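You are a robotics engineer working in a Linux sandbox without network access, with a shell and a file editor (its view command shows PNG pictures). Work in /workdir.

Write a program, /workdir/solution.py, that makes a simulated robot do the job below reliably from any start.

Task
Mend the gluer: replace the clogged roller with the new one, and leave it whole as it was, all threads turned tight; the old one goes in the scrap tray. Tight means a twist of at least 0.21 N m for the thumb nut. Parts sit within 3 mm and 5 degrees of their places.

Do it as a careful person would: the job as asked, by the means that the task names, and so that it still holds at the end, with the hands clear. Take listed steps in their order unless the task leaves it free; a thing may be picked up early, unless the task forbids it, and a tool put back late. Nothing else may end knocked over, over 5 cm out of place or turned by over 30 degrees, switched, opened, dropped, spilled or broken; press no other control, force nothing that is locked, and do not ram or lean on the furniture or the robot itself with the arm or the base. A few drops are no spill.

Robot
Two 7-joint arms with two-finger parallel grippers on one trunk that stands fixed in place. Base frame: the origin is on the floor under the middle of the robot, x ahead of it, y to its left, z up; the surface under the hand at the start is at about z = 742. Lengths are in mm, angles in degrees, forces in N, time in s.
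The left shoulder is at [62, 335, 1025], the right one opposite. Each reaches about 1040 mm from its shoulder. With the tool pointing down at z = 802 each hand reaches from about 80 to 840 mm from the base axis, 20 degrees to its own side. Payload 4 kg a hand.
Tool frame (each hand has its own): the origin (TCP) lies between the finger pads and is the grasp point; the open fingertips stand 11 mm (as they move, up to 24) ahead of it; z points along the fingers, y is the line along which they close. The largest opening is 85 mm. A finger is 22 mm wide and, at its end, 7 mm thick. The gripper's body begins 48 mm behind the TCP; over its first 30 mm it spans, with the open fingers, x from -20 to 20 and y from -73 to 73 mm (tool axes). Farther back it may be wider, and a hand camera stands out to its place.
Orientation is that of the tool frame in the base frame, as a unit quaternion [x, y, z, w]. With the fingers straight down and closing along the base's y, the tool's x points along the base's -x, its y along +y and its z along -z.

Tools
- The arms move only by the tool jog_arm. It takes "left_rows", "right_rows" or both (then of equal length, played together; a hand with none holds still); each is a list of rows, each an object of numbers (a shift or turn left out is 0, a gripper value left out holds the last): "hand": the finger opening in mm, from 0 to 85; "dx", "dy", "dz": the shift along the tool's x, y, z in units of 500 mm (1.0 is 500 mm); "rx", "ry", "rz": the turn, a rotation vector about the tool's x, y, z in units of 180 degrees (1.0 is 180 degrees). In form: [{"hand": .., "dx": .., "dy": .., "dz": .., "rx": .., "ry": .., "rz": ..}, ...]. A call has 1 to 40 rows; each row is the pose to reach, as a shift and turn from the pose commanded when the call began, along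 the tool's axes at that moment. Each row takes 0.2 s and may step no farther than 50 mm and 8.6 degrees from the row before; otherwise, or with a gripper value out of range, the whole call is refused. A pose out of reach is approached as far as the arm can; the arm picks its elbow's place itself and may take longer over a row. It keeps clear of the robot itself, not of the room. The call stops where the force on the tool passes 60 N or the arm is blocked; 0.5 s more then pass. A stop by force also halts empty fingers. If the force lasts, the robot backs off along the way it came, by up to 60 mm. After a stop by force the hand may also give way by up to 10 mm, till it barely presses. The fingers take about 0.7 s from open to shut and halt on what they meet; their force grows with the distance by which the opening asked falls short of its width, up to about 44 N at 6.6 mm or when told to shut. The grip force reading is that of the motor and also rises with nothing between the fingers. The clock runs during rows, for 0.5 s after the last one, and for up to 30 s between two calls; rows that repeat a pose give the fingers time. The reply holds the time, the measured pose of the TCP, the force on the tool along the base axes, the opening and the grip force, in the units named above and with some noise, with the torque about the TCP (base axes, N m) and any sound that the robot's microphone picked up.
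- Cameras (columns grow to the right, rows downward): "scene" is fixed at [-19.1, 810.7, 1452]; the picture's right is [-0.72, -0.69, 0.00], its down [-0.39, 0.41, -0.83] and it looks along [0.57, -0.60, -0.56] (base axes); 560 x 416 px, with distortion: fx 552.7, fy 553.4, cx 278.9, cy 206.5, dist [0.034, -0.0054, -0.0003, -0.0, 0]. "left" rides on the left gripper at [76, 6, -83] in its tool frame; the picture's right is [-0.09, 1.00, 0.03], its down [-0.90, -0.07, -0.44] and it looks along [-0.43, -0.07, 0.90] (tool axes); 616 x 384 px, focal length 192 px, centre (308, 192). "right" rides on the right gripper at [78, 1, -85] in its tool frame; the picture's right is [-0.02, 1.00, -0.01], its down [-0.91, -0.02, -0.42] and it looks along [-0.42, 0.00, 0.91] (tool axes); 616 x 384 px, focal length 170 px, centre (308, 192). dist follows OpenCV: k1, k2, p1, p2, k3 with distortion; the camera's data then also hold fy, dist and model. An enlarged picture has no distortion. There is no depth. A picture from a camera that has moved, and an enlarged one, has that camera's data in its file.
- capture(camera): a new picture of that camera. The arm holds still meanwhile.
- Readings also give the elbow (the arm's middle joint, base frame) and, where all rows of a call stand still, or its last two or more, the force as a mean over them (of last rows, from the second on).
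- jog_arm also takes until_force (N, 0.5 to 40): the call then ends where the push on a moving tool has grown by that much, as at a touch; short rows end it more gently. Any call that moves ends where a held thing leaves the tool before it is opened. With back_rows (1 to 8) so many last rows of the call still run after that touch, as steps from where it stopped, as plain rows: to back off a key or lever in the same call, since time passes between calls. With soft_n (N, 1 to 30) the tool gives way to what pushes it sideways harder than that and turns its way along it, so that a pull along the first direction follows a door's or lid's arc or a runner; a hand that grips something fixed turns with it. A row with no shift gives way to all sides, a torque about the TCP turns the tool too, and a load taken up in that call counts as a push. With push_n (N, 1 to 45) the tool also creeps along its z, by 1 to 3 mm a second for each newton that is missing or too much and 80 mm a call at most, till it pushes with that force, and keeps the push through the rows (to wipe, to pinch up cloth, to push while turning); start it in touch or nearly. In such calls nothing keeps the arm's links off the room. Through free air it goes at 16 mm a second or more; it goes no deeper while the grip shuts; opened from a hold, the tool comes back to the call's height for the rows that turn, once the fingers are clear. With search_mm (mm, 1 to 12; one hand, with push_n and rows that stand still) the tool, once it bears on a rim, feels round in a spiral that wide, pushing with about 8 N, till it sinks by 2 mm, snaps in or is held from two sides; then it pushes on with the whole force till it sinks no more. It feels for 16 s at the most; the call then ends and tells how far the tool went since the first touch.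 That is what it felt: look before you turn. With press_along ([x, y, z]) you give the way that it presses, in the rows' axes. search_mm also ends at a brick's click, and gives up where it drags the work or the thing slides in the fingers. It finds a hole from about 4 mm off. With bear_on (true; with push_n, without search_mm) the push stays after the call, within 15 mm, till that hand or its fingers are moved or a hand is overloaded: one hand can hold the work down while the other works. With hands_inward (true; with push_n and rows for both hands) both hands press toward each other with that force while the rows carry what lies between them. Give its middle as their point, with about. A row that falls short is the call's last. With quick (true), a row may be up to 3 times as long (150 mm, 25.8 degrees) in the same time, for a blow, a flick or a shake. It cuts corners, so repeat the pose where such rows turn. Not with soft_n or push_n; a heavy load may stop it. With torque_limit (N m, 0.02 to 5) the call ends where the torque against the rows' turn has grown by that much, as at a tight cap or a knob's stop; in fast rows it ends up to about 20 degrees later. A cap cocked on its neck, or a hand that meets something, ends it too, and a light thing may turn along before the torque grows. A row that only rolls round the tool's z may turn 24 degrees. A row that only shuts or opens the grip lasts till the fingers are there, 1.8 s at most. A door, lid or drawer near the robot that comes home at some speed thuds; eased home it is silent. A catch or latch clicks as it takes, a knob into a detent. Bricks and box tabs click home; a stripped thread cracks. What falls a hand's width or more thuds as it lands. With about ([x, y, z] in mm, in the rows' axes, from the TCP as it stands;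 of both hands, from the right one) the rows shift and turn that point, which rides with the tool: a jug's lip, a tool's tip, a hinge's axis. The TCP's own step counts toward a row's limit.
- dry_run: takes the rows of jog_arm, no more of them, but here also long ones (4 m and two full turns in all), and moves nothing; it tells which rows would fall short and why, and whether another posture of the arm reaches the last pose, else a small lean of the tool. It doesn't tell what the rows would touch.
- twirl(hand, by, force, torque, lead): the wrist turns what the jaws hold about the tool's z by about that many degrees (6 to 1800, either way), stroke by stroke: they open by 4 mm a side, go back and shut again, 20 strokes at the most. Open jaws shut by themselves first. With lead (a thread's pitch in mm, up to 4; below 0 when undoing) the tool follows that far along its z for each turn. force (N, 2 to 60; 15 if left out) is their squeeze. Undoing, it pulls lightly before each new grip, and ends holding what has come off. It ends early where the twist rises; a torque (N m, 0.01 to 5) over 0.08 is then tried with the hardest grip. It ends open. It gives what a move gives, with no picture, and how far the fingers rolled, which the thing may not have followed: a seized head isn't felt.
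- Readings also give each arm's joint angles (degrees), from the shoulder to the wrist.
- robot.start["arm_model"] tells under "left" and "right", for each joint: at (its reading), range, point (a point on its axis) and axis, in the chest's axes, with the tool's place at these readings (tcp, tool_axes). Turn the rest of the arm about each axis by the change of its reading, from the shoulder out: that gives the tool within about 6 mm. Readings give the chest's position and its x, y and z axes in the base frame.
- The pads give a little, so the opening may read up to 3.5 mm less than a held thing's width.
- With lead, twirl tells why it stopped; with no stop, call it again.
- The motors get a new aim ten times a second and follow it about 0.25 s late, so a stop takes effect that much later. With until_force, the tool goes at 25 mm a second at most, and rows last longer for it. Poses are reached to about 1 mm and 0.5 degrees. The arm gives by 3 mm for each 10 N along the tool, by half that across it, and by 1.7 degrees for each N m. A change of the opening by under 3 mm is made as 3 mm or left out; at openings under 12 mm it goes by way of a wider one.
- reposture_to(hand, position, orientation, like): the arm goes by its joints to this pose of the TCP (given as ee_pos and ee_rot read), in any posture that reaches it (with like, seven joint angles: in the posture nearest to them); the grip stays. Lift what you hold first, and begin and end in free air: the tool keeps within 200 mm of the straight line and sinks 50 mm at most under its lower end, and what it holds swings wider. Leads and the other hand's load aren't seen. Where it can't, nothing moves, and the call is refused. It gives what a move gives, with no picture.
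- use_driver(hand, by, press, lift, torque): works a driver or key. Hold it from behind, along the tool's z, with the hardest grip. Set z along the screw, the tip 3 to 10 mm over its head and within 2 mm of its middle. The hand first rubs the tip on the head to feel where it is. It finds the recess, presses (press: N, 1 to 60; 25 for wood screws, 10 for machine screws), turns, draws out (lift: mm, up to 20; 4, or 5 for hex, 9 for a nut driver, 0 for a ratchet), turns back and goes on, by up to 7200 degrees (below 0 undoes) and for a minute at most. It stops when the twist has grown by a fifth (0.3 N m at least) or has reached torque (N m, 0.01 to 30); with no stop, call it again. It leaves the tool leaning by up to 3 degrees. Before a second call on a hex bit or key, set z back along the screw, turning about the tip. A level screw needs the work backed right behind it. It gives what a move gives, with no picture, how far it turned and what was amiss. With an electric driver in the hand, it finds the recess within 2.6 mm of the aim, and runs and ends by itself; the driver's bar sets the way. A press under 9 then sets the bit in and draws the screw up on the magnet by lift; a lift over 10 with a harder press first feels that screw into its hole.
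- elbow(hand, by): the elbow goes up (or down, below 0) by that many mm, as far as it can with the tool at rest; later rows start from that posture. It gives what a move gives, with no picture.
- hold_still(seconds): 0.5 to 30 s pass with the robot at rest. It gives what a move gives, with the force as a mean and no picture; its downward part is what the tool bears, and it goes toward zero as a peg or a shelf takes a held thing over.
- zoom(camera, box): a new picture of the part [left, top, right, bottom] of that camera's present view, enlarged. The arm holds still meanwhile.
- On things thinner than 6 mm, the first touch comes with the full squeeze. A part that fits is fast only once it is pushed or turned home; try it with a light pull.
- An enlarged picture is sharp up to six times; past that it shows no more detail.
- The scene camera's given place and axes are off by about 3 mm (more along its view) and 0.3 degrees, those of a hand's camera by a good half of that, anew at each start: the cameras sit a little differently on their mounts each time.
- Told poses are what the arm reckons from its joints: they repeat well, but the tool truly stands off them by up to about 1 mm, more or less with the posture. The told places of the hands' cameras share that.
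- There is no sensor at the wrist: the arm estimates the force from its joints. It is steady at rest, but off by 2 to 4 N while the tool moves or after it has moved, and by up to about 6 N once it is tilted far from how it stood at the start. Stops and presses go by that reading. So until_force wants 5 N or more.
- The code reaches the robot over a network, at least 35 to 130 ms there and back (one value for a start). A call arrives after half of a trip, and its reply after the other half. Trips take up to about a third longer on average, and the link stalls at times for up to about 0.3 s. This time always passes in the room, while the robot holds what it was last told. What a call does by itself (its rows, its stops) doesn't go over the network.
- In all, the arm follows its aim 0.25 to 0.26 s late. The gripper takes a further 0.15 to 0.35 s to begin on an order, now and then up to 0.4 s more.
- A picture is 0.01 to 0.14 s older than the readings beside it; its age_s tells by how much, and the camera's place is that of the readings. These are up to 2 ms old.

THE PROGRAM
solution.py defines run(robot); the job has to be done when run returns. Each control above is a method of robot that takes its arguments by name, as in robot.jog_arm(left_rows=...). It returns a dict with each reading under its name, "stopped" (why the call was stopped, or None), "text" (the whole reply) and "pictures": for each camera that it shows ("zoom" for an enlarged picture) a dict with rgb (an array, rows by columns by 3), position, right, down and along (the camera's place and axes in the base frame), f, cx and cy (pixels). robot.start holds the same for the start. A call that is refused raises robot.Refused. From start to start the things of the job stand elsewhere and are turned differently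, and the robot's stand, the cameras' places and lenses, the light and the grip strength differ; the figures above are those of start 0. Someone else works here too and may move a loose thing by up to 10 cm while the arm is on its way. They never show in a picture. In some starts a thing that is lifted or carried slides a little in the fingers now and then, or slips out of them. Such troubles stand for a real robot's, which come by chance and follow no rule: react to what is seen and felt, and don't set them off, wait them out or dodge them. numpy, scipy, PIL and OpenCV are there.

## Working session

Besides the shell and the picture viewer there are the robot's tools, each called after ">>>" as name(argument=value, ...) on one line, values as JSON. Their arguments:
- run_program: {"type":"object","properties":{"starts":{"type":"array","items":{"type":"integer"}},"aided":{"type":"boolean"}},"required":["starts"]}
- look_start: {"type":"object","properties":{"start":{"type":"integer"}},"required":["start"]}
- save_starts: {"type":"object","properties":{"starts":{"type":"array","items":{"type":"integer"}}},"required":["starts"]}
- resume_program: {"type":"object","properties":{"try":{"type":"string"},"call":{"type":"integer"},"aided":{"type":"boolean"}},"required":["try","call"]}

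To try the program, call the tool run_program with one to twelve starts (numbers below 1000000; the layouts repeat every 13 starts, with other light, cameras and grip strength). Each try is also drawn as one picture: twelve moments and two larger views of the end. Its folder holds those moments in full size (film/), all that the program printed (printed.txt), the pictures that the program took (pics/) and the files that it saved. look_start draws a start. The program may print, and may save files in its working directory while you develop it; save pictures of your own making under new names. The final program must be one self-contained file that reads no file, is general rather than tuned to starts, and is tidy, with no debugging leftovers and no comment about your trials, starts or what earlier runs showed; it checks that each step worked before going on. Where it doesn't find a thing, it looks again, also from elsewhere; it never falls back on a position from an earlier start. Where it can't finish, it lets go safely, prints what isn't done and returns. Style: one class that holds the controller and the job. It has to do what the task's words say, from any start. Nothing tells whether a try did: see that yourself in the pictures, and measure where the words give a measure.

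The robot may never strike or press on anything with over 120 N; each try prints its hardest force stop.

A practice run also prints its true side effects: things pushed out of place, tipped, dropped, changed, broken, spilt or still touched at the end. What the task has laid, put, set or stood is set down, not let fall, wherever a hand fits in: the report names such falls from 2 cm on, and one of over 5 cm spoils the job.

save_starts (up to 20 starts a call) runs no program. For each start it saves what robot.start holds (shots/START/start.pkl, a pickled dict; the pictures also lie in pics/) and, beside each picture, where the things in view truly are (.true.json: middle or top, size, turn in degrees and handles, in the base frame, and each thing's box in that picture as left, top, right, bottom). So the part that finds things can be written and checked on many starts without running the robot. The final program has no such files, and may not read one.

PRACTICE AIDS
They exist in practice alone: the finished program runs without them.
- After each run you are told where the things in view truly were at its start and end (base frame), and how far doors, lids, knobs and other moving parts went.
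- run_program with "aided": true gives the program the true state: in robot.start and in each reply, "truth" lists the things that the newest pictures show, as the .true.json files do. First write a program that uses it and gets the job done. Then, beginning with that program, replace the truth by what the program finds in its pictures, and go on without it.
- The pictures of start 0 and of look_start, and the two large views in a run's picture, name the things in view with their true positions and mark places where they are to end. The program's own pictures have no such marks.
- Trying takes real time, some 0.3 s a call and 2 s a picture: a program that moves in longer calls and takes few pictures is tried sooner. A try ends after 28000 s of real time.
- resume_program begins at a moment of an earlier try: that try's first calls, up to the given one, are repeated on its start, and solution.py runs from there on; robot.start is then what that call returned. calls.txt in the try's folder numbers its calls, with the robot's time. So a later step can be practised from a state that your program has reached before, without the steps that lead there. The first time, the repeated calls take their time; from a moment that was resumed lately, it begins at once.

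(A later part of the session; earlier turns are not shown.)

View /workdir/v/a.png

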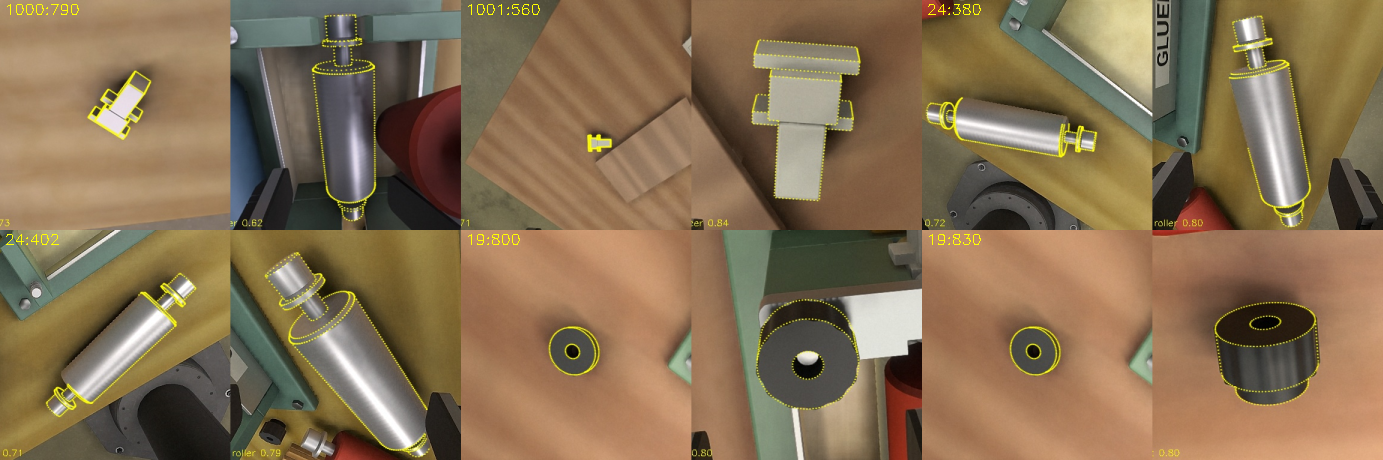

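```bash
cd /workdir && ./mk.sh final && wc -l src/*.py && cat src/10_geometry.py src/20_solids.py src/30_parts.py
```

```text
1635 solution.py
  104 src/10_geometry.py
  118 src/20_solids.py
  188 src/30_parts.py
  187 src/40_vision.py
  178 src/50_search.py
  201 src/60_arm.py
  227 src/70_look.py
  126 src/80_plan.py
  306 src/90_job.py
 1635 total
"""Mends the bench gluer: takes it apart, swaps the clogged roller for the new one and builds it up again.

Things are found by fitting solid models to the edges and colours in the pictures. Lengths are in mm, angles in
degrees, and a pose is a 4 x 4 matrix in the base frame.
"""
from contextlib import suppress
from functools import lru_cache
from itertools import product
from types import SimpleNamespace as Record

import cv2
import numpy as np
from scipy import ndimage
from scipy.spatial import KDTree
from scipy.spatial.transform import Rotation


# ---------------------------------------------------------------------------------------------------------- poses

DOWN = np.diag([1.0, -1.0, -1.0, 1.0])


def shift(x=0.0, y=0.0, z=0.0):
    pose = np.eye(4)
    pose[:3, 3] = x, y, z
    return pose


def turn(x=0.0, y=0.0, z=0.0):
    """The pose that turns by this rotation vector."""
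    pose = np.eye(4)
    pose[:3, :3] = cv2.Rodrigues(np.radians([x, y, z]))[0]
    return pose


def stretch(x, y, z):
    return np.diag([x, y, z, 1.0])


def turn_about(point, vector):
    return shift(*point) @ turn(*vector) @ shift(*-np.asarray(point))


def rotation_of(pose):
    return Rotation.from_matrix(pose[:3, :3]).as_rotvec(degrees=True)


def inverse(pose):
    return np.linalg.inv(pose)


def apply(pose, points):
    return np.asarray(points, float) @ pose[:3, :3].T + pose[:3, 3]


def unit(vectors):
    return vectors / np.maximum(np.linalg.norm(vectors, axis=-1, keepdims=True), 1e-12)


def length(vector):
    return float(np.linalg.norm(vector))


def wrap(angle, period=360.0):
    return (angle + period / 2) % period - period / 2


def heading(vector):
    return float(np.degrees(np.arctan2(vector[1], vector[0])))


def arc(cosine):
    return float(np.degrees(np.arccos(min(1.0, max(-1.0, cosine)))))


def swing(start, end):
    """The shortest rotation vector that takes one direction into another."""
    return unit(np.cross(start, end)) * arc(start @ end)


def level_frame(pose):
    """The upright frame with a pose's origin and heading."""
    return shift(*pose[:3, 3]) @ turn(z=heading(pose[:3, 0]))


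def raised(pose, height):
    return shift(z=height) @ pose


def backed(tool, distance):
    """The tool pose moved up as steeply as the plane of its fingers allows."""
    return shift(*distance * unit((0, 0, 1) - tool[2, 1] * tool[:3, 1])) @ tool


def lean_and_yaw(tool):
    """Splits a tool's orientation into its lean from straight down and the heading of its x axis."""
    lean = swing(DOWN[:3, 2], tool[:3, 2])
    return lean, heading((turn(*-lean) @ tool)[:3, 0])


def tool_pose(position, yaw, lean=(0.0, 0.0, 0.0)):
    return shift(*position) @ turn(*lean) @ turn(z=yaw) @ DOWN


# --------------------------------------------------------------------------------------------------- solid models

GREEN, BLUE, ORANGE, RED, BLACK, GREY, PLAIN = range(7)


def loft(lower, upper, colour, fillet=0.0):
    """The convex solid between two polygons with equally many corners."""
    lower, upper = np.asarray(lower, float), np.asarray(upper, float)
    count = len(lower)
    after = np.roll(np.arange(count), -1)
    faces = [np.array([lower[i], lower[j], upper[j], upper[i]]) for i, j in enumerate(after)] + [lower, upper]
    corners = np.vstack([lower, upper])
    normals = unit(np.array([np.cross(face, np.roll(face, -1, axis=0)).sum(0) for face in faces]))
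    middles = np.array([face.mean(0) for face in faces])
    normals *= np.sign(((middles - corners.mean(0)) * normals).sum(1))[:, None]
    edges = []
    for i, j in enumerate(after):
        edges += [(lower[i], lower[j], i, count), (upper[i], upper[j], i, count + 1), (lower[j], upper[j], i, j)]
    return Record(faces=faces, normals=normals, offsets=(normals * middles).sum(1), edges=edges, corners=corners,
                  colour=colour, fillet=fillet)


def ring(axis, level, polygon):
    return np.insert(np.asarray(polygon, float), axis, level, axis=1)


def prism(axis, span, polygon, colour, fillet=0.0):
    return loft(ring(axis, span[0], polygon), ring(axis, span[1], polygon), colour, fillet)


def box(x, y, z, colour, fillet=0.0):
    return prism(2, z, [(x[0], y[0]), (x[1], y[0]), (x[1], y[1]), (x[0], y[1])], colour, fillet)


def circle(radius, sides):
    angles = np.arange(sides) * 2 * np.pi / sides
    return radius * np.column_stack([np.cos(angles), np.sin(angles)])


def turned(axis, span, radii, colour, centre=(0.0, 0.0), sides=32):
    """A cylinder (one radius) or a cone (two)."""
    ends = [ring(axis, level, circle(radius, sides) + centre) for level, radius in zip(span, np.resize(radii, 2))]
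    return loft(*ends, colour)


def inside(solids, points, margin=0.0):
    within = np.zeros(len(points), bool)
    for solid in solids:
        within |= (points @ solid.normals.T < solid.offsets + margin).all(1)
    return within


def edge_samples(solids, spacing):
    """Rows of point, tangent, the two faces' normals and fillet along all edges that are not flush or buried."""
    rows = []
    for solid in solids:
        for start, end, first, second in solid.edges:
            count = max(1, round(length(end - start) / spacing))
            rest = np.r_[unit(end - start), solid.normals[first], solid.normals[second], solid.fillet]
            points = start + np.outer((np.arange(count) + 0.5) / count, end - start)
            rows.append(np.hstack([points, np.tile(rest, (count, 1))]))
    rows = np.vstack(rows)
    point, first, second = rows[:, :3], rows[:, 6:9], rows[:, 9:12]
    cosine = (first * second).sum(1, keepdims=True)
    flush = np.zeros(len(rows), bool)
    for one, other in ((first, second), (second, first)):
        beyond = point + 0.2 * unit(other - cosine * one)
        flush |= inside(solids, beyond - 0.03 * one) & ~inside(solids, beyond + 0.03 * one)
    return rows[~flush | (cosine[:, 0] > 0.8)]


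def face_samples(solids, spacing):
    """Rows of point, normal and colour, spread over the faces that have a telling colour."""
    random = np.random.default_rng(0)
    rows = [np.empty((0, 7))]
    for solid in solids:
        for face, normal in zip(solid.faces if solid.colour != PLAIN else [], solid.normals):
            area = length(np.cross(face, np.roll(face, -1, axis=0)).sum(0)) / 2
            count = int(area / spacing ** 2 + random.random())
            a, b = random.uniform(0.08, 0.92, (2, count, 1))
            p, q, r, s = face[np.arange(4) * len(face) // 4]
            points = (1 - b) * ((1 - a) * p + a * q) + b * ((1 - a) * s + a * r)
            rows.append(np.hstack([points, np.tile(np.r_[normal, solid.colour], (count, 1))]))
    return np.vstack(rows)


def placed(solids, pose):
    return [loft(*(apply(pose, end) for end in solid.faces[-2:]), solid.colour, solid.fillet) for solid in solids]


def make_shape(solids, spacing, scale=1.0):
    solids = placed(solids, stretch(scale, scale, scale))
    return Record(solids=solids, edges=edge_samples(solids, spacing), faces=face_samples(solids, 3 * spacing),
                  corners=np.vstack([solid.corners for solid in solids]))


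def apart(shape, first, second):
    """How far two poses of a shape differ, be it turned in a way that leaves it the same."""
    return KDTree(apply(first, shape.corners)).query(apply(second, shape.corners))[0].max()


def first_hit(bodies, eye, points):
    """The share of the way from the eye to each point that is clear of the bodies, each a pair of shape and pose."""
    clear = np.ones(len(points), np.float32)
    for shape, pose in bodies:
        back = inverse(pose)
        origin = apply(back, eye)
        rays = (apply(back, points) - origin).astype(np.float32)
        for solid in shape.solids:
            slope = rays @ solid.normals.T.astype(np.float32)
            slope[slope == 0] = 1e-9
            crossing = (solid.offsets - 0.15 - solid.normals @ origin).astype(np.float32) / slope
            enter = np.where(slope < 0, crossing, 0).max(1, initial=0)
            leave = np.where(slope > 0, crossing, 1).min(1, initial=1)
            clear = np.where(enter < np.minimum(leave, clear), enter, clear)
    return clear


# ------------------------------------------------------------------------------------- the gluer, at nominal size
# Its frame: x along the rollers, y toward the motor, z up from the bench under the middle of the rollers.

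WALL_X, WALL_TOP, STRAP_TOP, BRIDGE_TOP = 76.5, 100.5, 108.2, 131.6
STUD_Y, STUD_TOP, PITCH, THREAD = 45.3, 121.3, 1.25, 8.0
ROLLER_RADIUS, NUT_HEIGHT = 20.7, 19.0
TRAY_FLOOR, TRAY_RIM = 4.0, 35.0


def frame_solids():
    solids = [box((-113.2, 113.2), (-80.2, 141.7), (0, 10.9), GREEN, 1.5),
              box((-70.9, 70.9), (-54.2, 54.2), (10.9, 15), PLAIN),
              turned(0, (-64, 40.6), 30, BLUE, (103.9, 43.8)),
              turned(0, (40.6, 47.3), (30, 23.4), BLUE, (103.9, 43.8)),
              box((-96.2, -66.2), (80.7, 129.3), (10.9, 63.3), ORANGE, 3),
              box((-96.6, -82.8), (-18.8, 80.7), (10.9, 34.1), ORANGE, 3)]
    cheek = np.array([(9.9, 37.9), (58.5, 37.9), (58.5, WALL_TOP), (12.85, WALL_TOP), (9.9, 97.55)])
    for side in (1, -1):
        wall, stud = (side * 70.9, side * 82.15), (side * WALL_X, side * STUD_Y)
        solids += [box(wall, (-58.5, 58.5), (10.9, 37.9), GREEN, 0.7),
                   prism(0, wall, cheek, GREEN, 0.7),
                   prism(0, wall, cheek * [-1, 1], GREEN, 0.7),
                   turned(2, (WALL_TOP, STUD_TOP - 0.9), 3.72, PLAIN, stud, 16),
                   turned(2, (STUD_TOP - 0.9, STUD_TOP), (3.72, 2.82), PLAIN, stud, 16),
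                   box((-70.9, 70.9), (side * 54.2, side * 57.1), (10.9, 43.6), PLAIN)]
    return solids


def roller_solids(colour):
    solids = [turned(0, (-50.2, 50.2), ROLLER_RADIUS, colour, sides=40)]
    for side in (1, -1):
        solids += [turned(0, (side * 50.2, side * 52.05), (ROLLER_RADIUS, 18.85), colour, sides=40),
                   turned(0, (side * 52.05, side * 65.2), 5.66, PLAIN, sides=16),
                   turned(0, (side * 65.2, side * 68.0), 12.6, PLAIN, sides=28),
                   turned(0, (side * 68.0, side * 82.3), 9.4, GREY, sides=24)]
    return solids


def spacer_solids():
    """The block that slides in a wall's slot, its two flanges, and the tab that points outward along x."""
    return [box((-6.35, 6.35), (-9.35, 9.35), (-12.35, 12.35), GREY, 0.5),
            box((-10.2, -6.35), (-14.1, 14.1), (-6.7, 6.7), GREY, 0.3),
            box((6.35, 10.2), (-14.1, 14.1), (-6.7, 6.7), GREY, 0.3),
            box((6.35, 30.9), (-6.55, 6.55), (-12.35, 12.35), GREY, 1.2)]


def bridge_solids():
    solids = [box((-84.3, 84.3), (-7.45, 7.45), (14.1, 31.1), GREY, 1.5)]
    strap = np.array([(66.2, 16.1), (86.9, 16.1), (86.9, 55.9), (84.4, 58.4), (68.7, 58.4), (66.2, 55.9)])
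    for side in (1, -1):
        solids += [box((side * 71.1, side * 84.3), (-7.45, 7.45), (7.7, 14.1), GREY, 0.7),
                   box((side * 70.9, side * 86.9), (-16.1, 16.1), (0, 7.7), GREY),
                   prism(2, (0, 7.7), strap * [side, 1], GREY),
                   prism(2, (0, 7.7), strap * [side, -1], GREY),
                   turned(2, (-0.05, 7.75), 4.7, PLAIN, (side * WALL_X, side * STUD_Y), 24)]
    return solids


def nut_solids():
    top = NUT_HEIGHT / 2
    return [turned(2, (-top, -3.4), 10.1, BLACK, sides=24),
            turned(2, (-3.4, top), 13.2, BLACK, sides=50),
            turned(2, (-top - 0.05, top + 0.05), 4.05, PLAIN)]


def tray_shape(size=(230, 125)):
    """The scrap tray, about the middle of its foot."""
    x, y = np.divide(size, 2)
    solids = [box((-x, x), (-y, y), (0, TRAY_FLOOR), RED)]
    for side in (1, -1):
        solids += [box((side * (x - 6), side * x), (-y, y), (0, TRAY_RIM), RED),
                   box((-x, x), (side * (y - 6), side * y), (0, TRAY_RIM), RED)]
    return make_shape(solids, 4.0)


def cradle_shape(scale):
    """The board that spare rollers are kept on."""
    return make_shape([box((-53.5, 53.5), (-96, 96), (0, 10.5), PLAIN)], 4.0, scale)


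def fingertip(opening):
    """How far the fingertips stand ahead of the TCP."""
    return np.sqrt(57.15 ** 2 - (opening / 2 - 5.3) ** 2) - 33.0


def hand_solids(opening):
    """The gripper in its tool frame, a little oversize; the two fingers come first."""
    tip, inner = fingertip(opening), opening / 2 - 0.7
    finger = np.array([(inner, tip + 1), (inner + 9.5, tip + 1), (inner + 17, tip - 10), (inner + 17, tip - 40),
                       (inner, tip - 40)])
    links = np.array([(inner, tip - 37), (inner + 23, tip - 33), (inner + 43, -55), (2, -62), (2, -52)])
    jaws = [prism(0, (-half, half), polygon * [side, 1], PLAIN)
            for half, polygon in ((12.5, finger), (20, links)) for side in (1, -1)]
    return [*jaws, box((-38, 38), (-50, 50), (-150, -72), PLAIN), box((-21, 21), (-30, 30), (-80, -50), PLAIN)]


@lru_cache(maxsize=None)
def hand_points(opening, eye):
    """Points on the gripper, its camera and the wrist, in the tool frame."""
    hand, camera = hand_solids(opening), placed([box((-26, 26), (-26, 26), (-45, 10), PLAIN)], shift(*eye))
    wrist = [box((-50, 90), (-50, 50), (-260, -150), PLAIN)]
    return np.vstack([edge_samples(hand[:2], 2.5), edge_samples(hand[2:] + camera, 6), edge_samples(wrist, 20)])[:, :3]


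def make_grip(pose, width, price=0.0, makeshift=False):
    """A way to hold a part: the tool's pose in the part's frame, and the opening to come and go with."""
    return Record(pose=pose, width=width, opening=round(width) + (9 if makeshift else 14), price=price,
                  makeshift=makeshift)


def footprint(part, grip):
    """Points round a part and the open fingers that come for it, in its own frame."""
    fingers = product((-12, 12), (-grip.width / 2 - 18, grip.width / 2 + 18), (0, 20))
    return np.vstack([part.shape.corners, apply(grip.pose, list(fingers))])


def makeshift_grips(part):
    """Grips that only serve to move a part or turn it over: the fingers close across it, just as it lies.

    They are priced by how much the part would turn as they close, how little of it they hold, and how far off centre.
    """
    points, askew = apply(part.pose, part.shape.edges[:, :3]), unit(ring(1, 1, circle(0.2, 8)))
    first = heading(part.pose[:3, np.abs(part.pose[2, :3]).argmin() if abs(part.pose[2, 2]) > 0.5 else 2])
    for yaw, lean, cant in product(range(0, 360, 15), range(-54, 55, 18), (0, -15, 15)):
        frame = shift(*points.mean(0)) @ turn(z=first + yaw) @ turn(y=lean) @ turn(x=cant) @ DOWN
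        local = apply(inverse(frame), points)
        for x in np.linspace(-1, 1, 5) * min(0.25 * np.ptp(local[:, 0]), 35):
            strip = local[np.abs(local[:, 0] - x) < 11]
            for depth in {7.0, 2.0, min(2.0, strip[:, 2].min(initial=0) + 10)}:
                caught = strip[strip[:, 2] < depth]
                if len(caught) and 6 < np.ptp(caught[:, 1]) < 66:
                    low, high = caught[:, 1].min(), caught[:, 1].max()
                    slack = max(0, high - low - np.ptp(caught @ askew.T, axis=0).min())
                    inset = np.minimum(depth - caught[:, 2], 11 - np.abs(caught[:, 0] - x))
                    bite = min(9, *(inset[np.abs(caught[:, 1] - side) < 0.3 + slack].max() for side in (low, high)))
                    tool = frame @ shift(x, (low + high) / 2, depth - fingertip(high - low))
                    if bite > 3.5:
                        price = 40 + 80 * np.sqrt(slack) + 15 * (9 - bite) + abs(x) + abs(cant) - depth
                        yield make_grip(inverse(part.pose) @ tool, high - low, price, makeshift=True)


def make_parts(scale):
    """The gluer's parts by name, at this size.

    Each has its seat in the gluer's frame, how far above that it first meets its guides (entry), the turns that leave
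    it the same (twins), its axis if it is round, the ways to lie on the bench, the right one first (rests), further
    ways to lie propped on something (tilts), and the grips to fit it by.
    """
    def kind(solids, spacing, flips, axis, rests, tips, holds):
        twins = [flip @ turn(*np.multiply(axis, spin)) for flip in flips for spin in range(0, 360, 15)
                 if any(axis) or not spin]
        grips = [make_grip(shift(x * scale, 0, z * scale) @ turn(z=yaw) @ turn(y=lean) @ DOWN
                           @ shift(z=depth * scale - fingertip(width * scale)), width * scale, price)
                 for width, (x, z), depth, yaw, leans, price in holds for lean in leans]
        rests = [shift(z=height * scale) @ pose for height, pose in rests]
        tilts = rests + [turn(y=angle) @ turn(z=tip) for tip, angle in product(tips, (18, 40))]
        shape = make_shape(solids, spacing, scale)
        return dict(shape=shape, twins=twins, axis=axis, rests=rests, tilts=tilts, grips=grips)

    def roller(colour):
        return kind(roller_solids(colour), 2.0, [turn(), turn(z=180)], (1, 0, 0), [(ROLLER_RADIUS, turn())], [0],
                    [(2 * ROLLER_RADIUS, (0, 0), depth, 0, slight, price) for depth, price in ((12, 0), (7, 8))])

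    slight = (0, 12, -12, 24, -24)
    nut = kind(nut_solids(), 1.0, [turn()], (0, 0, 1),
               [(NUT_HEIGHT / 2, turn()), (13.2, turn(y=90)), (NUT_HEIGHT / 2, turn(y=180))], [0],
               [(26.3, (0, 3), 7, 0, [0], 0)])
    spacer = kind(spacer_solids(), 1.0, [turn(), turn(x=180)], (0, 0, 0),
                  [(12.35, turn()), (10.2, turn(y=-90)), (15.1, turn(x=45)), (14.1, turn(x=90)),
                   (16.7, turn(y=20) @ turn(x=90)), (30.9, turn(y=90))], [0, 90, 180],
                  [(13.1, (26, 0), 6.5, 180, slight, 0), (13.1, (26, 0), 6.5, 0, slight, 40)])
    bridge = kind(bridge_solids(), 2.0, [turn(), turn(z=180)], (0, 0, 0), [(0, turn())], [0, 55, 90, 125],
                  [(14.9, (0, 22.6), 8.5, 0, slight, 0)])
    nut_level = STRAP_TOP + NUT_HEIGHT / 2
    table = [("clogged roller", roller(PLAIN), (0, 0, 47.3), 0, WALL_TOP + 12.6),
             ("new roller", roller(GREY), (0, 0, 47.3), 0, WALL_TOP + 12.6),
             ("left spacer", spacer, (WALL_X, 0, 69.1), 180, WALL_TOP + 12.35),
             ("right spacer", spacer, (WALL_X, 0, 69.1), 0, WALL_TOP + 12.35),
             ("pressure roller", roller(RED), (0, 0, 90.6), 0, WALL_TOP + 12.6),
             ("bridge", bridge, (0, 0, WALL_TOP), 0, STUD_TOP),
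             ("left nut", nut, (WALL_X, STUD_Y, nut_level), 180, STUD_TOP + NUT_HEIGHT / 2),
             ("right nut", nut, (WALL_X, STUD_Y, nut_level), 0, STUD_TOP + NUT_HEIGHT / 2)]
    return {name: Record(name=name, seat=turn(z=yaw) @ shift(*np.multiply(place, scale)),
                         entry=(gate - place[2]) * scale, thread=THREAD * scale * (fields is nut),
                         pose=None, lost=True, flat=True, seated=False, done=False, **fields)
            for name, fields, place, yaw, gate in table}
```

```bash
cd /workdir && cat src/40_vision.py src/50_search.py
```

```text
# ------------------------------------------------------------------------------------------ fitting to the edges

def camera_of(picture):
    axes = Rotation.from_matrix(np.column_stack([picture[key] for key in ("right", "down", "along")]))
    return shift(*picture["position"]) @ turn(*axes.as_rotvec(degrees=True))


def make_view(picture, tool=None, opening=None):
    """A picture with its camera; that of a hand also knows the tool's pose and the gripper that stands in its way."""
    camera, rgb = camera_of(picture), np.ascontiguousarray(picture["rgb"])
    return Record(rgb=rgb, smooth=cv2.GaussianBlur(rgb.astype(np.float32), (0, 0), 1.0), eye=camera[:3, 3],
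                  axes=camera[:3, :3], f=picture["f"], centre=np.array([picture["cx"], picture["cy"]]) - 0.5,
                  size=np.array(rgb.shape[1::-1]), tool=tool,
                  screens=[] if tool is None else [(Record(solids=hand_solids(opening)), tool)])


def moved(view, motion):
    return Record(**{**vars(view), "eye": apply(motion, view.eye), "axes": motion[:3, :3] @ view.axes})


def remounted(view, mount):
    """The view with its camera moved on the hand."""
    return moved(view, view.tool @ mount @ inverse(view.tool))


def project(view, points):
    """Pixels and depths of points."""
    local = (np.asarray(points) - view.eye) @ view.axes
    depth = np.maximum(local[..., 2], 1.0)
    return view.centre + view.f * local[..., :2] / depth[..., None], depth


def in_sight(view, points, bodies=()):
    pixels, _ = project(view, points)
    seen = ((pixels > 3) & (pixels < view.size - 4)).all(1)
    seen[seen] = first_hit([*bodies, *view.screens], view.eye, points[seen]) == 1
    return seen


def outline(shape, pose, view, others=()):
    """Points and tangents of the silhouettes and creases that the view shows of a shape."""
    point, tangent, first, second, fillet = np.split(shape.edges, [3, 6, 9, 12], axis=1)
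    sight = unit(apply(inverse(pose), view.eye) - point)
    front = (first * sight).sum(1) > 0, (second * sight).sum(1) > 0
    cosine = (first * second).sum(1, keepdims=True)
    silhouette = front[0] != front[1]
    keep = silhouette | (front[0] & (cosine[:, 0] < 0.8))
    keep[keep] = in_sight(view, apply(pose, point[keep]), [(shape, pose), *others])
    grazing = unit(np.cross(tangent, sight))
    grazing *= np.sign((grazing * (first + second)).sum(1, keepdims=True))
    outward = np.where(silhouette[:, None], grazing, unit(first + second))
    rounded = point + fillet * (outward - (first + second) / (1 + cosine))
    return apply(pose, rounded[keep]), tangent[keep] @ pose[:3, :3].T


def across(view, points, tangents):
    """Pixels, depths and the edges' normals in the picture."""
    pixels, depth = project(view, points)
    along = unit(project(view, points + 0.1 * tangents)[0] - pixels)
    return pixels, depth, along[:, ::-1] * [-1, 1]


def sample(image, pixels):
    x, y = np.moveaxis(pixels.astype(np.float32), -1, 0)
    return cv2.remap(image, x, y, cv2.INTER_LINEAR, borderMode=cv2.BORDER_REPLICATE)


def contrast(change, colour):
    """A change of colour over the brightness at that place; a change of hue counts more than one of shade."""
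    third = np.full(3, 1 / 3, np.float32)
    return np.sqrt(6 * (change ** 2 @ third) - 5 * (change @ third) ** 2) / (colour @ third + 40)


def edge_strength(contrasts):
    return contrasts ** 2 / (contrasts ** 2 + 0.06 ** 2)


def nearby_edges(view, pixels, normals, span):
    """The strongest edges along each normal within span pixels: their offsets, and strengths between 0 and 1."""
    steps = np.arange(-span - 2, span + 3)
    line = pixels[:, None] + steps[None, :, None] * normals[:, None]
    side = (normals[:, ::-1] * [1, -1])[:, None]
    profile = np.mean([sample(view.smooth, line + k * side) for k in (-3, -1.5, 0, 1.5, 3)], axis=0)
    slope = contrast(profile[:, 2:] - profile[:, :-2], np.zeros(3))
    left, middle, right = slope[:, :-2], slope[:, 1:-1], slope[:, 2:]
    offsets = steps[2:-2] + 0.5 * (right - left) / np.maximum(2 * middle - left - right, 1e-6)
    peaks = ((middle > left) & (middle >= right)) * contrast(profile[:, 3:-1] - profile[:, 1:-3], profile[:, 2:-2])
    best = np.argsort(-peaks, axis=1)[:, :4]
    return np.clip(np.take_along_axis(offsets, best, 1), -99, 99), edge_strength(np.take_along_axis(peaks, best, 1))


def edge_evidence(shape, pose, view, others, reach):
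    """For the outline's points: the direction across the edge, and how far that way the picture has edges."""
    points, tangents = outline(shape, pose, view, others)
    if len(points) < 8:
        return None
    pixels, depth, normals = across(view, points, tangents)
    grain = depth / view.f
    offsets, strength = nearby_edges(view, pixels, normals, int(np.clip(reach / np.median(grain), 4, 40)))
    slant = -((pixels - view.centre) * normals).sum(1) / view.f
    return Record(points=points, direction=np.column_stack([normals, slant]) @ view.axes.T,
                  offsets=offsets * grain[:, None], strength=strength, grain=grain)


def robust_step(evidence, jacobian, drift, spread, reach):
    """The change of the parameters that lays the outline on the edges; drift is what they have changed so far."""
    offsets, strength, grain = (np.concatenate([getattr(part, key) for part in evidence])
                                for key in ("offsets", "strength", "grain"))
    stiffness = np.diag(1 / np.maximum(spread, 1e-7) ** 2)
    trust = min(1.0, 40 * len(evidence) / len(grain)) / (0.1 ** 2 + (0.5 * grain) ** 2)
    step = np.zeros(len(spread))
    for width in np.geomspace(reach / 2, reach / 6, 6):
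        misses = offsets - (jacobian @ step)[:, None]
        votes = strength * np.exp(-0.5 * (misses / np.maximum(width, 0.8 * grain)[:, None]) ** 2)
        total = votes.sum(1)
        aim = (votes * offsets).sum(1) / np.maximum(total, 1e-12)
        weighted = jacobian.T * (trust * total / (total + 0.3))
        step = np.linalg.solve(weighted @ jacobian + stiffness, weighted @ aim - stiffness @ drift)
    misses = (offsets - (jacobian @ step)[:, None]) / np.maximum(0.5, 1.2 * grain)[:, None]
    return step, float((strength * np.exp(-0.5 * misses ** 2)).max(1).mean())


def leverage(evidence, frame):
    """How the outline moves across its edges as it shifts along and turns about the frame's axes, and as it grows."""
    points, direction = apply(inverse(frame), evidence.points), evidence.direction @ frame[:3, :3]
    return np.column_stack([direction, np.radians(np.cross(points, direction)), (points * direction).sum(1)])


def motion_of(change):
    return shift(*change[:3]) @ turn(*change[3:6])


def narrowing(reach):
    return [*np.geomspace(reach, 1.5, 2 + int(1.5 * np.log2(reach))), 1.2]


def fit(shape, pose, views, spread, reach, others=(), frame=None):
    """Refines a pose that is good to about reach. Returns it with the share of the outline that lies on edges.

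    spread tells how far the shape may shift along and turn about the axes of the frame.
    """
    frame = level_frame(pose) if frame is None else frame
    drift, support = np.zeros(6), 0.0
    for span in narrowing(reach):
        evidence = [part for part in (edge_evidence(shape, pose, view, others, span) for view in views) if part]
        if not evidence:
            return pose, 0.0
        jacobian = np.vstack([leverage(part, frame)[:, :6] for part in evidence])
        step, support = robust_step(evidence, jacobian, drift, spread, span)
        pose = frame @ motion_of(step) @ inverse(frame) @ pose
        frame, drift = frame @ motion_of(step), drift + step
    return pose, support


def calibrate(shape, others, pose, scale, views, reach, mount=None, known=False):
    """Finds an upright shape's pose and scale from views all round it; others are the bodies that sit on it.

    If the views are a hand's and its camera's mount is given, that is refined too; if the pose and scale are known
    already, it is nearly all that changes. Returns all three and the support.
    """
    spread = np.r_[[1, 1, 0, 0, 0, 0.2, 0] if known else [20, 20, 20, 0, 0, 10, 0.1],
                   np.repeat([2.0, 0.25], 3) * (mount is not None), [2.0 if mount is None else 0.25] * 3 * len(views)]
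    drift, support = np.zeros(len(spread)), 0.0
    for span in [reach, *narrowing(reach)]:
        sized = pose @ stretch(scale, scale, scale)
        evidence, blocks = [], []
        for index, view in enumerate(views):
            slack = slice(13 + 3 * index, 16 + 3 * index)
            view = moved(view if mount is None else remounted(view, mount), shift(*drift[slack]))
            part = edge_evidence(shape, sized, view, [(other, sized @ seat) for other, seat in others], span)
            if part:
                block = np.zeros((len(part.points), len(spread)))
                block[:, :7], block[:, slack] = leverage(part, pose), -part.direction
                if mount is not None:
                    bracket = shift(*apply(inverse(view.tool), view.eye))
                    block[:, 7:13] = -leverage(part, view.tool @ bracket)[:, :6]
                evidence.append(part)
                blocks.append(block)
        if not evidence:
            return pose, scale, mount, 0.0
        step, support = robust_step(evidence, np.vstack(blocks), drift, spread, span)
        pose, scale, drift = pose @ motion_of(step), scale * (1 + step[6]), drift + step
        if mount is not None:
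            mount = bracket @ motion_of(step[7:]) @ inverse(bracket) @ mount
    return pose, scale, mount, support


# ------------------------------------------------------------------------------------------------------ searching

# The mean and scatter of each colour's tint: log red over green, log blue over green, log brightness over the bench's.
TINTS = {GREEN: ((-0.12, -0.16, -0.55), (0.09, 0.10, 0.40)),
         BLUE: ((-0.22, 0.17, -0.70), (0.14, 0.13, 0.40)),
         ORANGE: ((0.17, -1.00, -0.20), (0.14, 0.35, 0.40)),
         RED: ((0.85, -0.20, -0.45), (0.20, 0.30, 0.50)),
         BLACK: ((0.02, -0.02, -1.10), (0.08, 0.10, 0.35)),
         GREY: ((0.03, -0.02, -0.05), (0.07, 0.09, 0.40))}
HEADINGS = 8


def grid_around(centre, radius, pitch):
    """A square of points in the horizontal plane through the centre, indexed by x and y."""
    steps = np.arange(-radius, radius + pitch / 2, pitch)
    return np.stack(np.meshgrid(steps, steps, 0.0, indexing="ij"), axis=-1)[:, :, 0] + centre


def fill_hull(image, pixels, value):
    cv2.fillConvexPoly(image, cv2.convexHull(np.clip(pixels, -3e4, 3e4).round().astype(np.int32)), value)


def uncovered(view, bodies=()):
    """The mask of the pixels that show neither the gripper nor any of these bodies."""
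    mask = np.ones(view.rgb.shape[:2], np.float32)
    for shape, pose in (*view.screens, *bodies):
        for solid in shape.solids:
            pixels, depth = project(view, apply(pose, solid.corners))
            if depth.max() > 1:
                fill_hull(mask, pixels, 0)
    return cv2.erode(mask, None, borderValue=0)


def read_colours(view, bench, known=()):
    """Gives the view its cues: how surely each pixel has each colour. Most of the bench's points are bare wood."""
    logs = np.log(view.smooth + 10)
    tint = np.dstack([logs[..., 0] - logs[..., 1], logs[..., 2] - logs[..., 1], logs.mean(2)])
    view.open, view.unknown = uncovered(view), uncovered(view, known)
    pixels, _ = project(view, bench)
    wood = sample(tint, pixels)[sample(view.unknown, pixels) == 1]
    wood = wood if len(wood) > 50 else tint[view.open == 1]
    mean, scatter = np.median(wood, axis=0), np.diag([0.04, 0.06, 0.25]) ** 2
    for _ in range(5):
        near = ((wood - mean) @ np.linalg.inv(scatter) * (wood - mean)).sum(1)
        core = wood[near <= max(8, np.percentile(near, 20))]
        mean, scatter = core.mean(0), np.cov(core.T) + np.diag([0.015, 0.02, 0.2]) ** 2
    oddness = ((tint - mean) @ np.linalg.inv(scatter) * (tint - mean)).sum(2).astype(np.float32)
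    view.wood = view.unknown * (cv2.medianBlur(oddness, 3) < 4.5 ** 2)
    tint[..., 0], tint[..., 2] = np.minimum(tint[..., 0], 1), tint[..., 2] - mean[2]
    odds = {colour: np.exp(-0.5 * (((tint - np.float32(usual)) / np.float32(spread)) ** 2).sum(2))
            for colour, (usual, spread) in TINTS.items()}
    total = sum(odds.values()) + 6 * np.exp(-0.3 * oddness) + 0.03
    view.cues = {colour: odds[colour] / total for colour in odds}
    return view


def colour_match(shape, pose, view, others):
    """How much of the side of a shape that faces the camera is seen to have the right colour."""
    points = apply(pose, shape.faces[:, :3])
    facing = first_hit([(shape, pose)], view.eye, points) == 1
    seen = facing & in_sight(view, points, others)
    pixels = project(view, points[seen])[0].astype(int)
    return sum(view.cues[colour][y, x] for (x, y), colour in zip(pixels, shape.faces[seen, 6])) / (1 + facing.sum())


def search_cues(view, colours, radius, known):
    """How far each pixel stands out in lying within radius of a level edge of each heading, and in each colour.

    The edges of known bodies don't count.
    """
    image = cv2.GaussianBlur(view.rgb.astype(np.float32), (0, 0), max(0.7, radius / 3))
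    right, down = (cv2.Sobel(image, -1, *order, scale=max(1, radius / 3) / 4) for order in ((1, 0), (0, 1)))
    unexplained = np.ones(image.shape[:2], np.uint8)
    for shape, pose in known:
        points, tangents = outline(shape, pose, view, known)
        strokes = project(view, np.stack([points - tangents, points + tangents], axis=1))[0]
        cv2.polylines(unexplained, list(strokes.round().astype(np.int32)), False, 0, int(1.5 * radius + 1))
    rays = (np.dstack(np.indices(image.shape[:2])[::-1]) - view.centre) / view.f
    cues = []
    for direction in circle(1, 2 * HEADINGS)[:HEADINGS] @ view.axes[:2]:
        x, y = np.split(unit(direction[:2] - rays * direction[2]).astype(np.float32), 2, axis=2)
        excess = contrast(right * y - down * x, image) - 1.5 * contrast(right * x + down * y, image)
        near = ndimage.maximum_filter(edge_strength(excess.clip(0)) * unexplained, 2 * int(radius) + 1)
        cues.append(near - cv2.GaussianBlur(near, (0, 0), 5 * radius))
    for colour in colours:
        cues.append(view.cues[colour] * (1 - 0.8 * ndimage.uniform_filter(view.cues[colour], int(30 * radius))))
    return np.dstack(cues)


def mean_at(views, images, points):
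    """What the images, one for each view, show on average at a grid of points."""
    total, weight = 0.0, 0.15 * len(views)
    for view, image in zip(views, images):
        pixels, _ = project(view, points)
        seen = sample(view.open, pixels)[..., None]
        total, weight = total + seen * np.atleast_3d(sample(image, pixels)), weight + seen
    return total / weight


def red_oblong(views, centre, radius):
    """The pose and size of the largest unknown red patch at the level of the tray's rim, round a point."""
    grid = grid_around(centre + (0, 0, TRAY_RIM), radius, 2.0)
    red = mean_at(views, [view.cues[RED] * view.unknown for view in views], grid) > 0.5
    patches = cv2.findContours(red.astype(np.uint8), cv2.RETR_EXTERNAL, cv2.CHAIN_APPROX_SIMPLE)[0]
    if not patches:
        return shift(*centre), (0, 0)
    corners = grid[0, 0, :2] + 2.0 * cv2.boxPoints(cv2.minAreaRect(max(patches, key=cv2.contourArea)))[:, ::-1]
    short, long = sorted(corners[[0, 2]] - corners[1], key=length)
    return shift(*corners.mean(0), centre[2]) @ turn(z=heading(long)), (length(long) - 4, length(short) - 4)


def bench_edge(views, frame, known):
    """The y of the bench's front edge, in a frame that stands square on it: the first edge that runs all along."""
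    strip, sharpness = grid_around((0, -400, 0), 300, 2.0), []
    for view in views:
        pixels, _ = project(view, apply(frame, strip))
        image = cv2.blur(sample(view.smooth, pixels), (1, 30))
        seen = cv2.erode(sample(uncovered(view, known), pixels), np.ones((30, 9))) == 1
        change = ndimage.correlate1d(image, [0.4, 0, 0, -1, 0, 0, 0, 1, 0, 0, -0.4], axis=1)
        sharpness.append(np.ma.array(ndimage.maximum_filter(contrast(change, image), (1, 3)), mask=~seen))
    sharpness = np.ma.median(np.ma.median(np.ma.stack(sharpness), axis=0), axis=0).filled(0)
    return strip[0, np.flatnonzero(sharpness >= min(0.06, sharpness.max() / 2))[-1], 1]


def thinned(rows, count):
    return rows[np.linspace(0, len(rows) - 1, min(count, len(rows))).astype(int)]


def search(shape, tilts, views, centre, radius, pitch, count, known=()):
    """The likeliest poses of a shape that lies round a point, on the bench or on known bodies, in any of the tilts.

    They are those where the views show its edges and its colours, as it looks from above.
    """
    extent = np.linalg.norm(shape.corners, axis=1).max()
    colours, margin = sorted(set(shape.faces[:, 6].astype(int))), int(extent / pitch) + 2
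    grid, zenith = grid_around(centre, radius + margin * pitch, pitch), np.array([0, 0, 3e4])
    relief = (1 - first_hit(known, centre + zenith, grid.reshape(-1, 3))) * zenith[2]
    relief = ndimage.minimum_filter(relief.reshape(grid.shape[:2]), 3).ravel()
    images = [search_cues(view, colours, pitch * view.f / length(view.eye - centre), known) for view in views]
    volume = np.stack([np.moveaxis(mean_at(views, images, grid + (0, 0, level)), 2, 0)
                       for level in np.arange(0, relief.max() + 2 * extent + pitch, pitch)], axis=1).copy()
    strides = np.array([len(grid), 1, len(grid) ** 2])
    cells = np.arange(len(grid) ** 2).reshape(grid.shape[:2])[margin:-margin, margin:-margin]
    overhead = Record(eye=zenith, axes=DOWN[:3, :3], f=1.0, centre=np.full(2, 9), size=np.full(2, 18), screens=[])

    def share(points, channels, origins):
        offsets = channels * volume[0].size + np.round(points / pitch).astype(int) @ strides
        return sum(volume.take(origins + offset, mode="clip") for offset in offsets) / len(offsets)

    found = []
    for tilt in tilts:
        edges, tangents = (thinned(rows, 70) for rows in outline(shape, tilt, overhead))
        faces = apply(tilt, shape.faces[:, :3])
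        on_top = (shape.faces[:, 3:6] @ tilt[2, :3] > 0.3) & in_sight(overhead, faces, [(shape, tilt)])
        patches = [thinned(faces[on_top & (shape.faces[:, 6] == colour)], 25) for colour in colours]
        feet = apply(tilt, shape.corners)
        feet = np.vstack([thinned(feet, 40), feet[feet[:, 2].argmin()]])
        best = np.zeros((3, *cells.shape))
        for yaw in np.linspace(0, 360, 4 * int(0.7 * extent / pitch + 1), endpoint=False):
            spin = turn(z=yaw)
            heights = np.max([relief.take(cells + np.round(foot[:2] / pitch).astype(int) @ strides[:2]) - foot[2]
                              for foot in apply(spin, feet)], axis=0)
            origins = cells + np.round(heights / pitch).astype(int) * strides[2]
            bins = np.round((np.degrees(np.arctan2(tangents[:, 1], tangents[:, 0])) + yaw) / 180 * HEADINGS)
            scores = share(apply(spin, edges), bins.astype(int) % HEADINGS, origins).clip(0) ** 2
            for channel, patch in enumerate(patches, HEADINGS):
                scores *= 0.2 + (share(apply(spin, patch), channel, origins) if len(patch) else 0)
            best = np.where(scores > best[0], [scores, heights, np.full_like(scores, yaw)], best)
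        peaks = best[0] == ndimage.maximum_filter(best[0], 13)
        for score, height, yaw, cell in sorted(zip(*best[:, peaks], cells[peaks]))[-count:]:
            found.append((score, shift(*grid.reshape(-1, 3)[cell]) @ shift(z=height) @ turn(z=yaw) @ tilt))
    poses = []
    for _, pose in sorted(found, key=lambda row: -row[0])[:20 * count]:
        if len(poses) < count and all(apart(shape, pose, other) > 2.5 * pitch for other in poses):
            poses.append(pose)
    return poses
```

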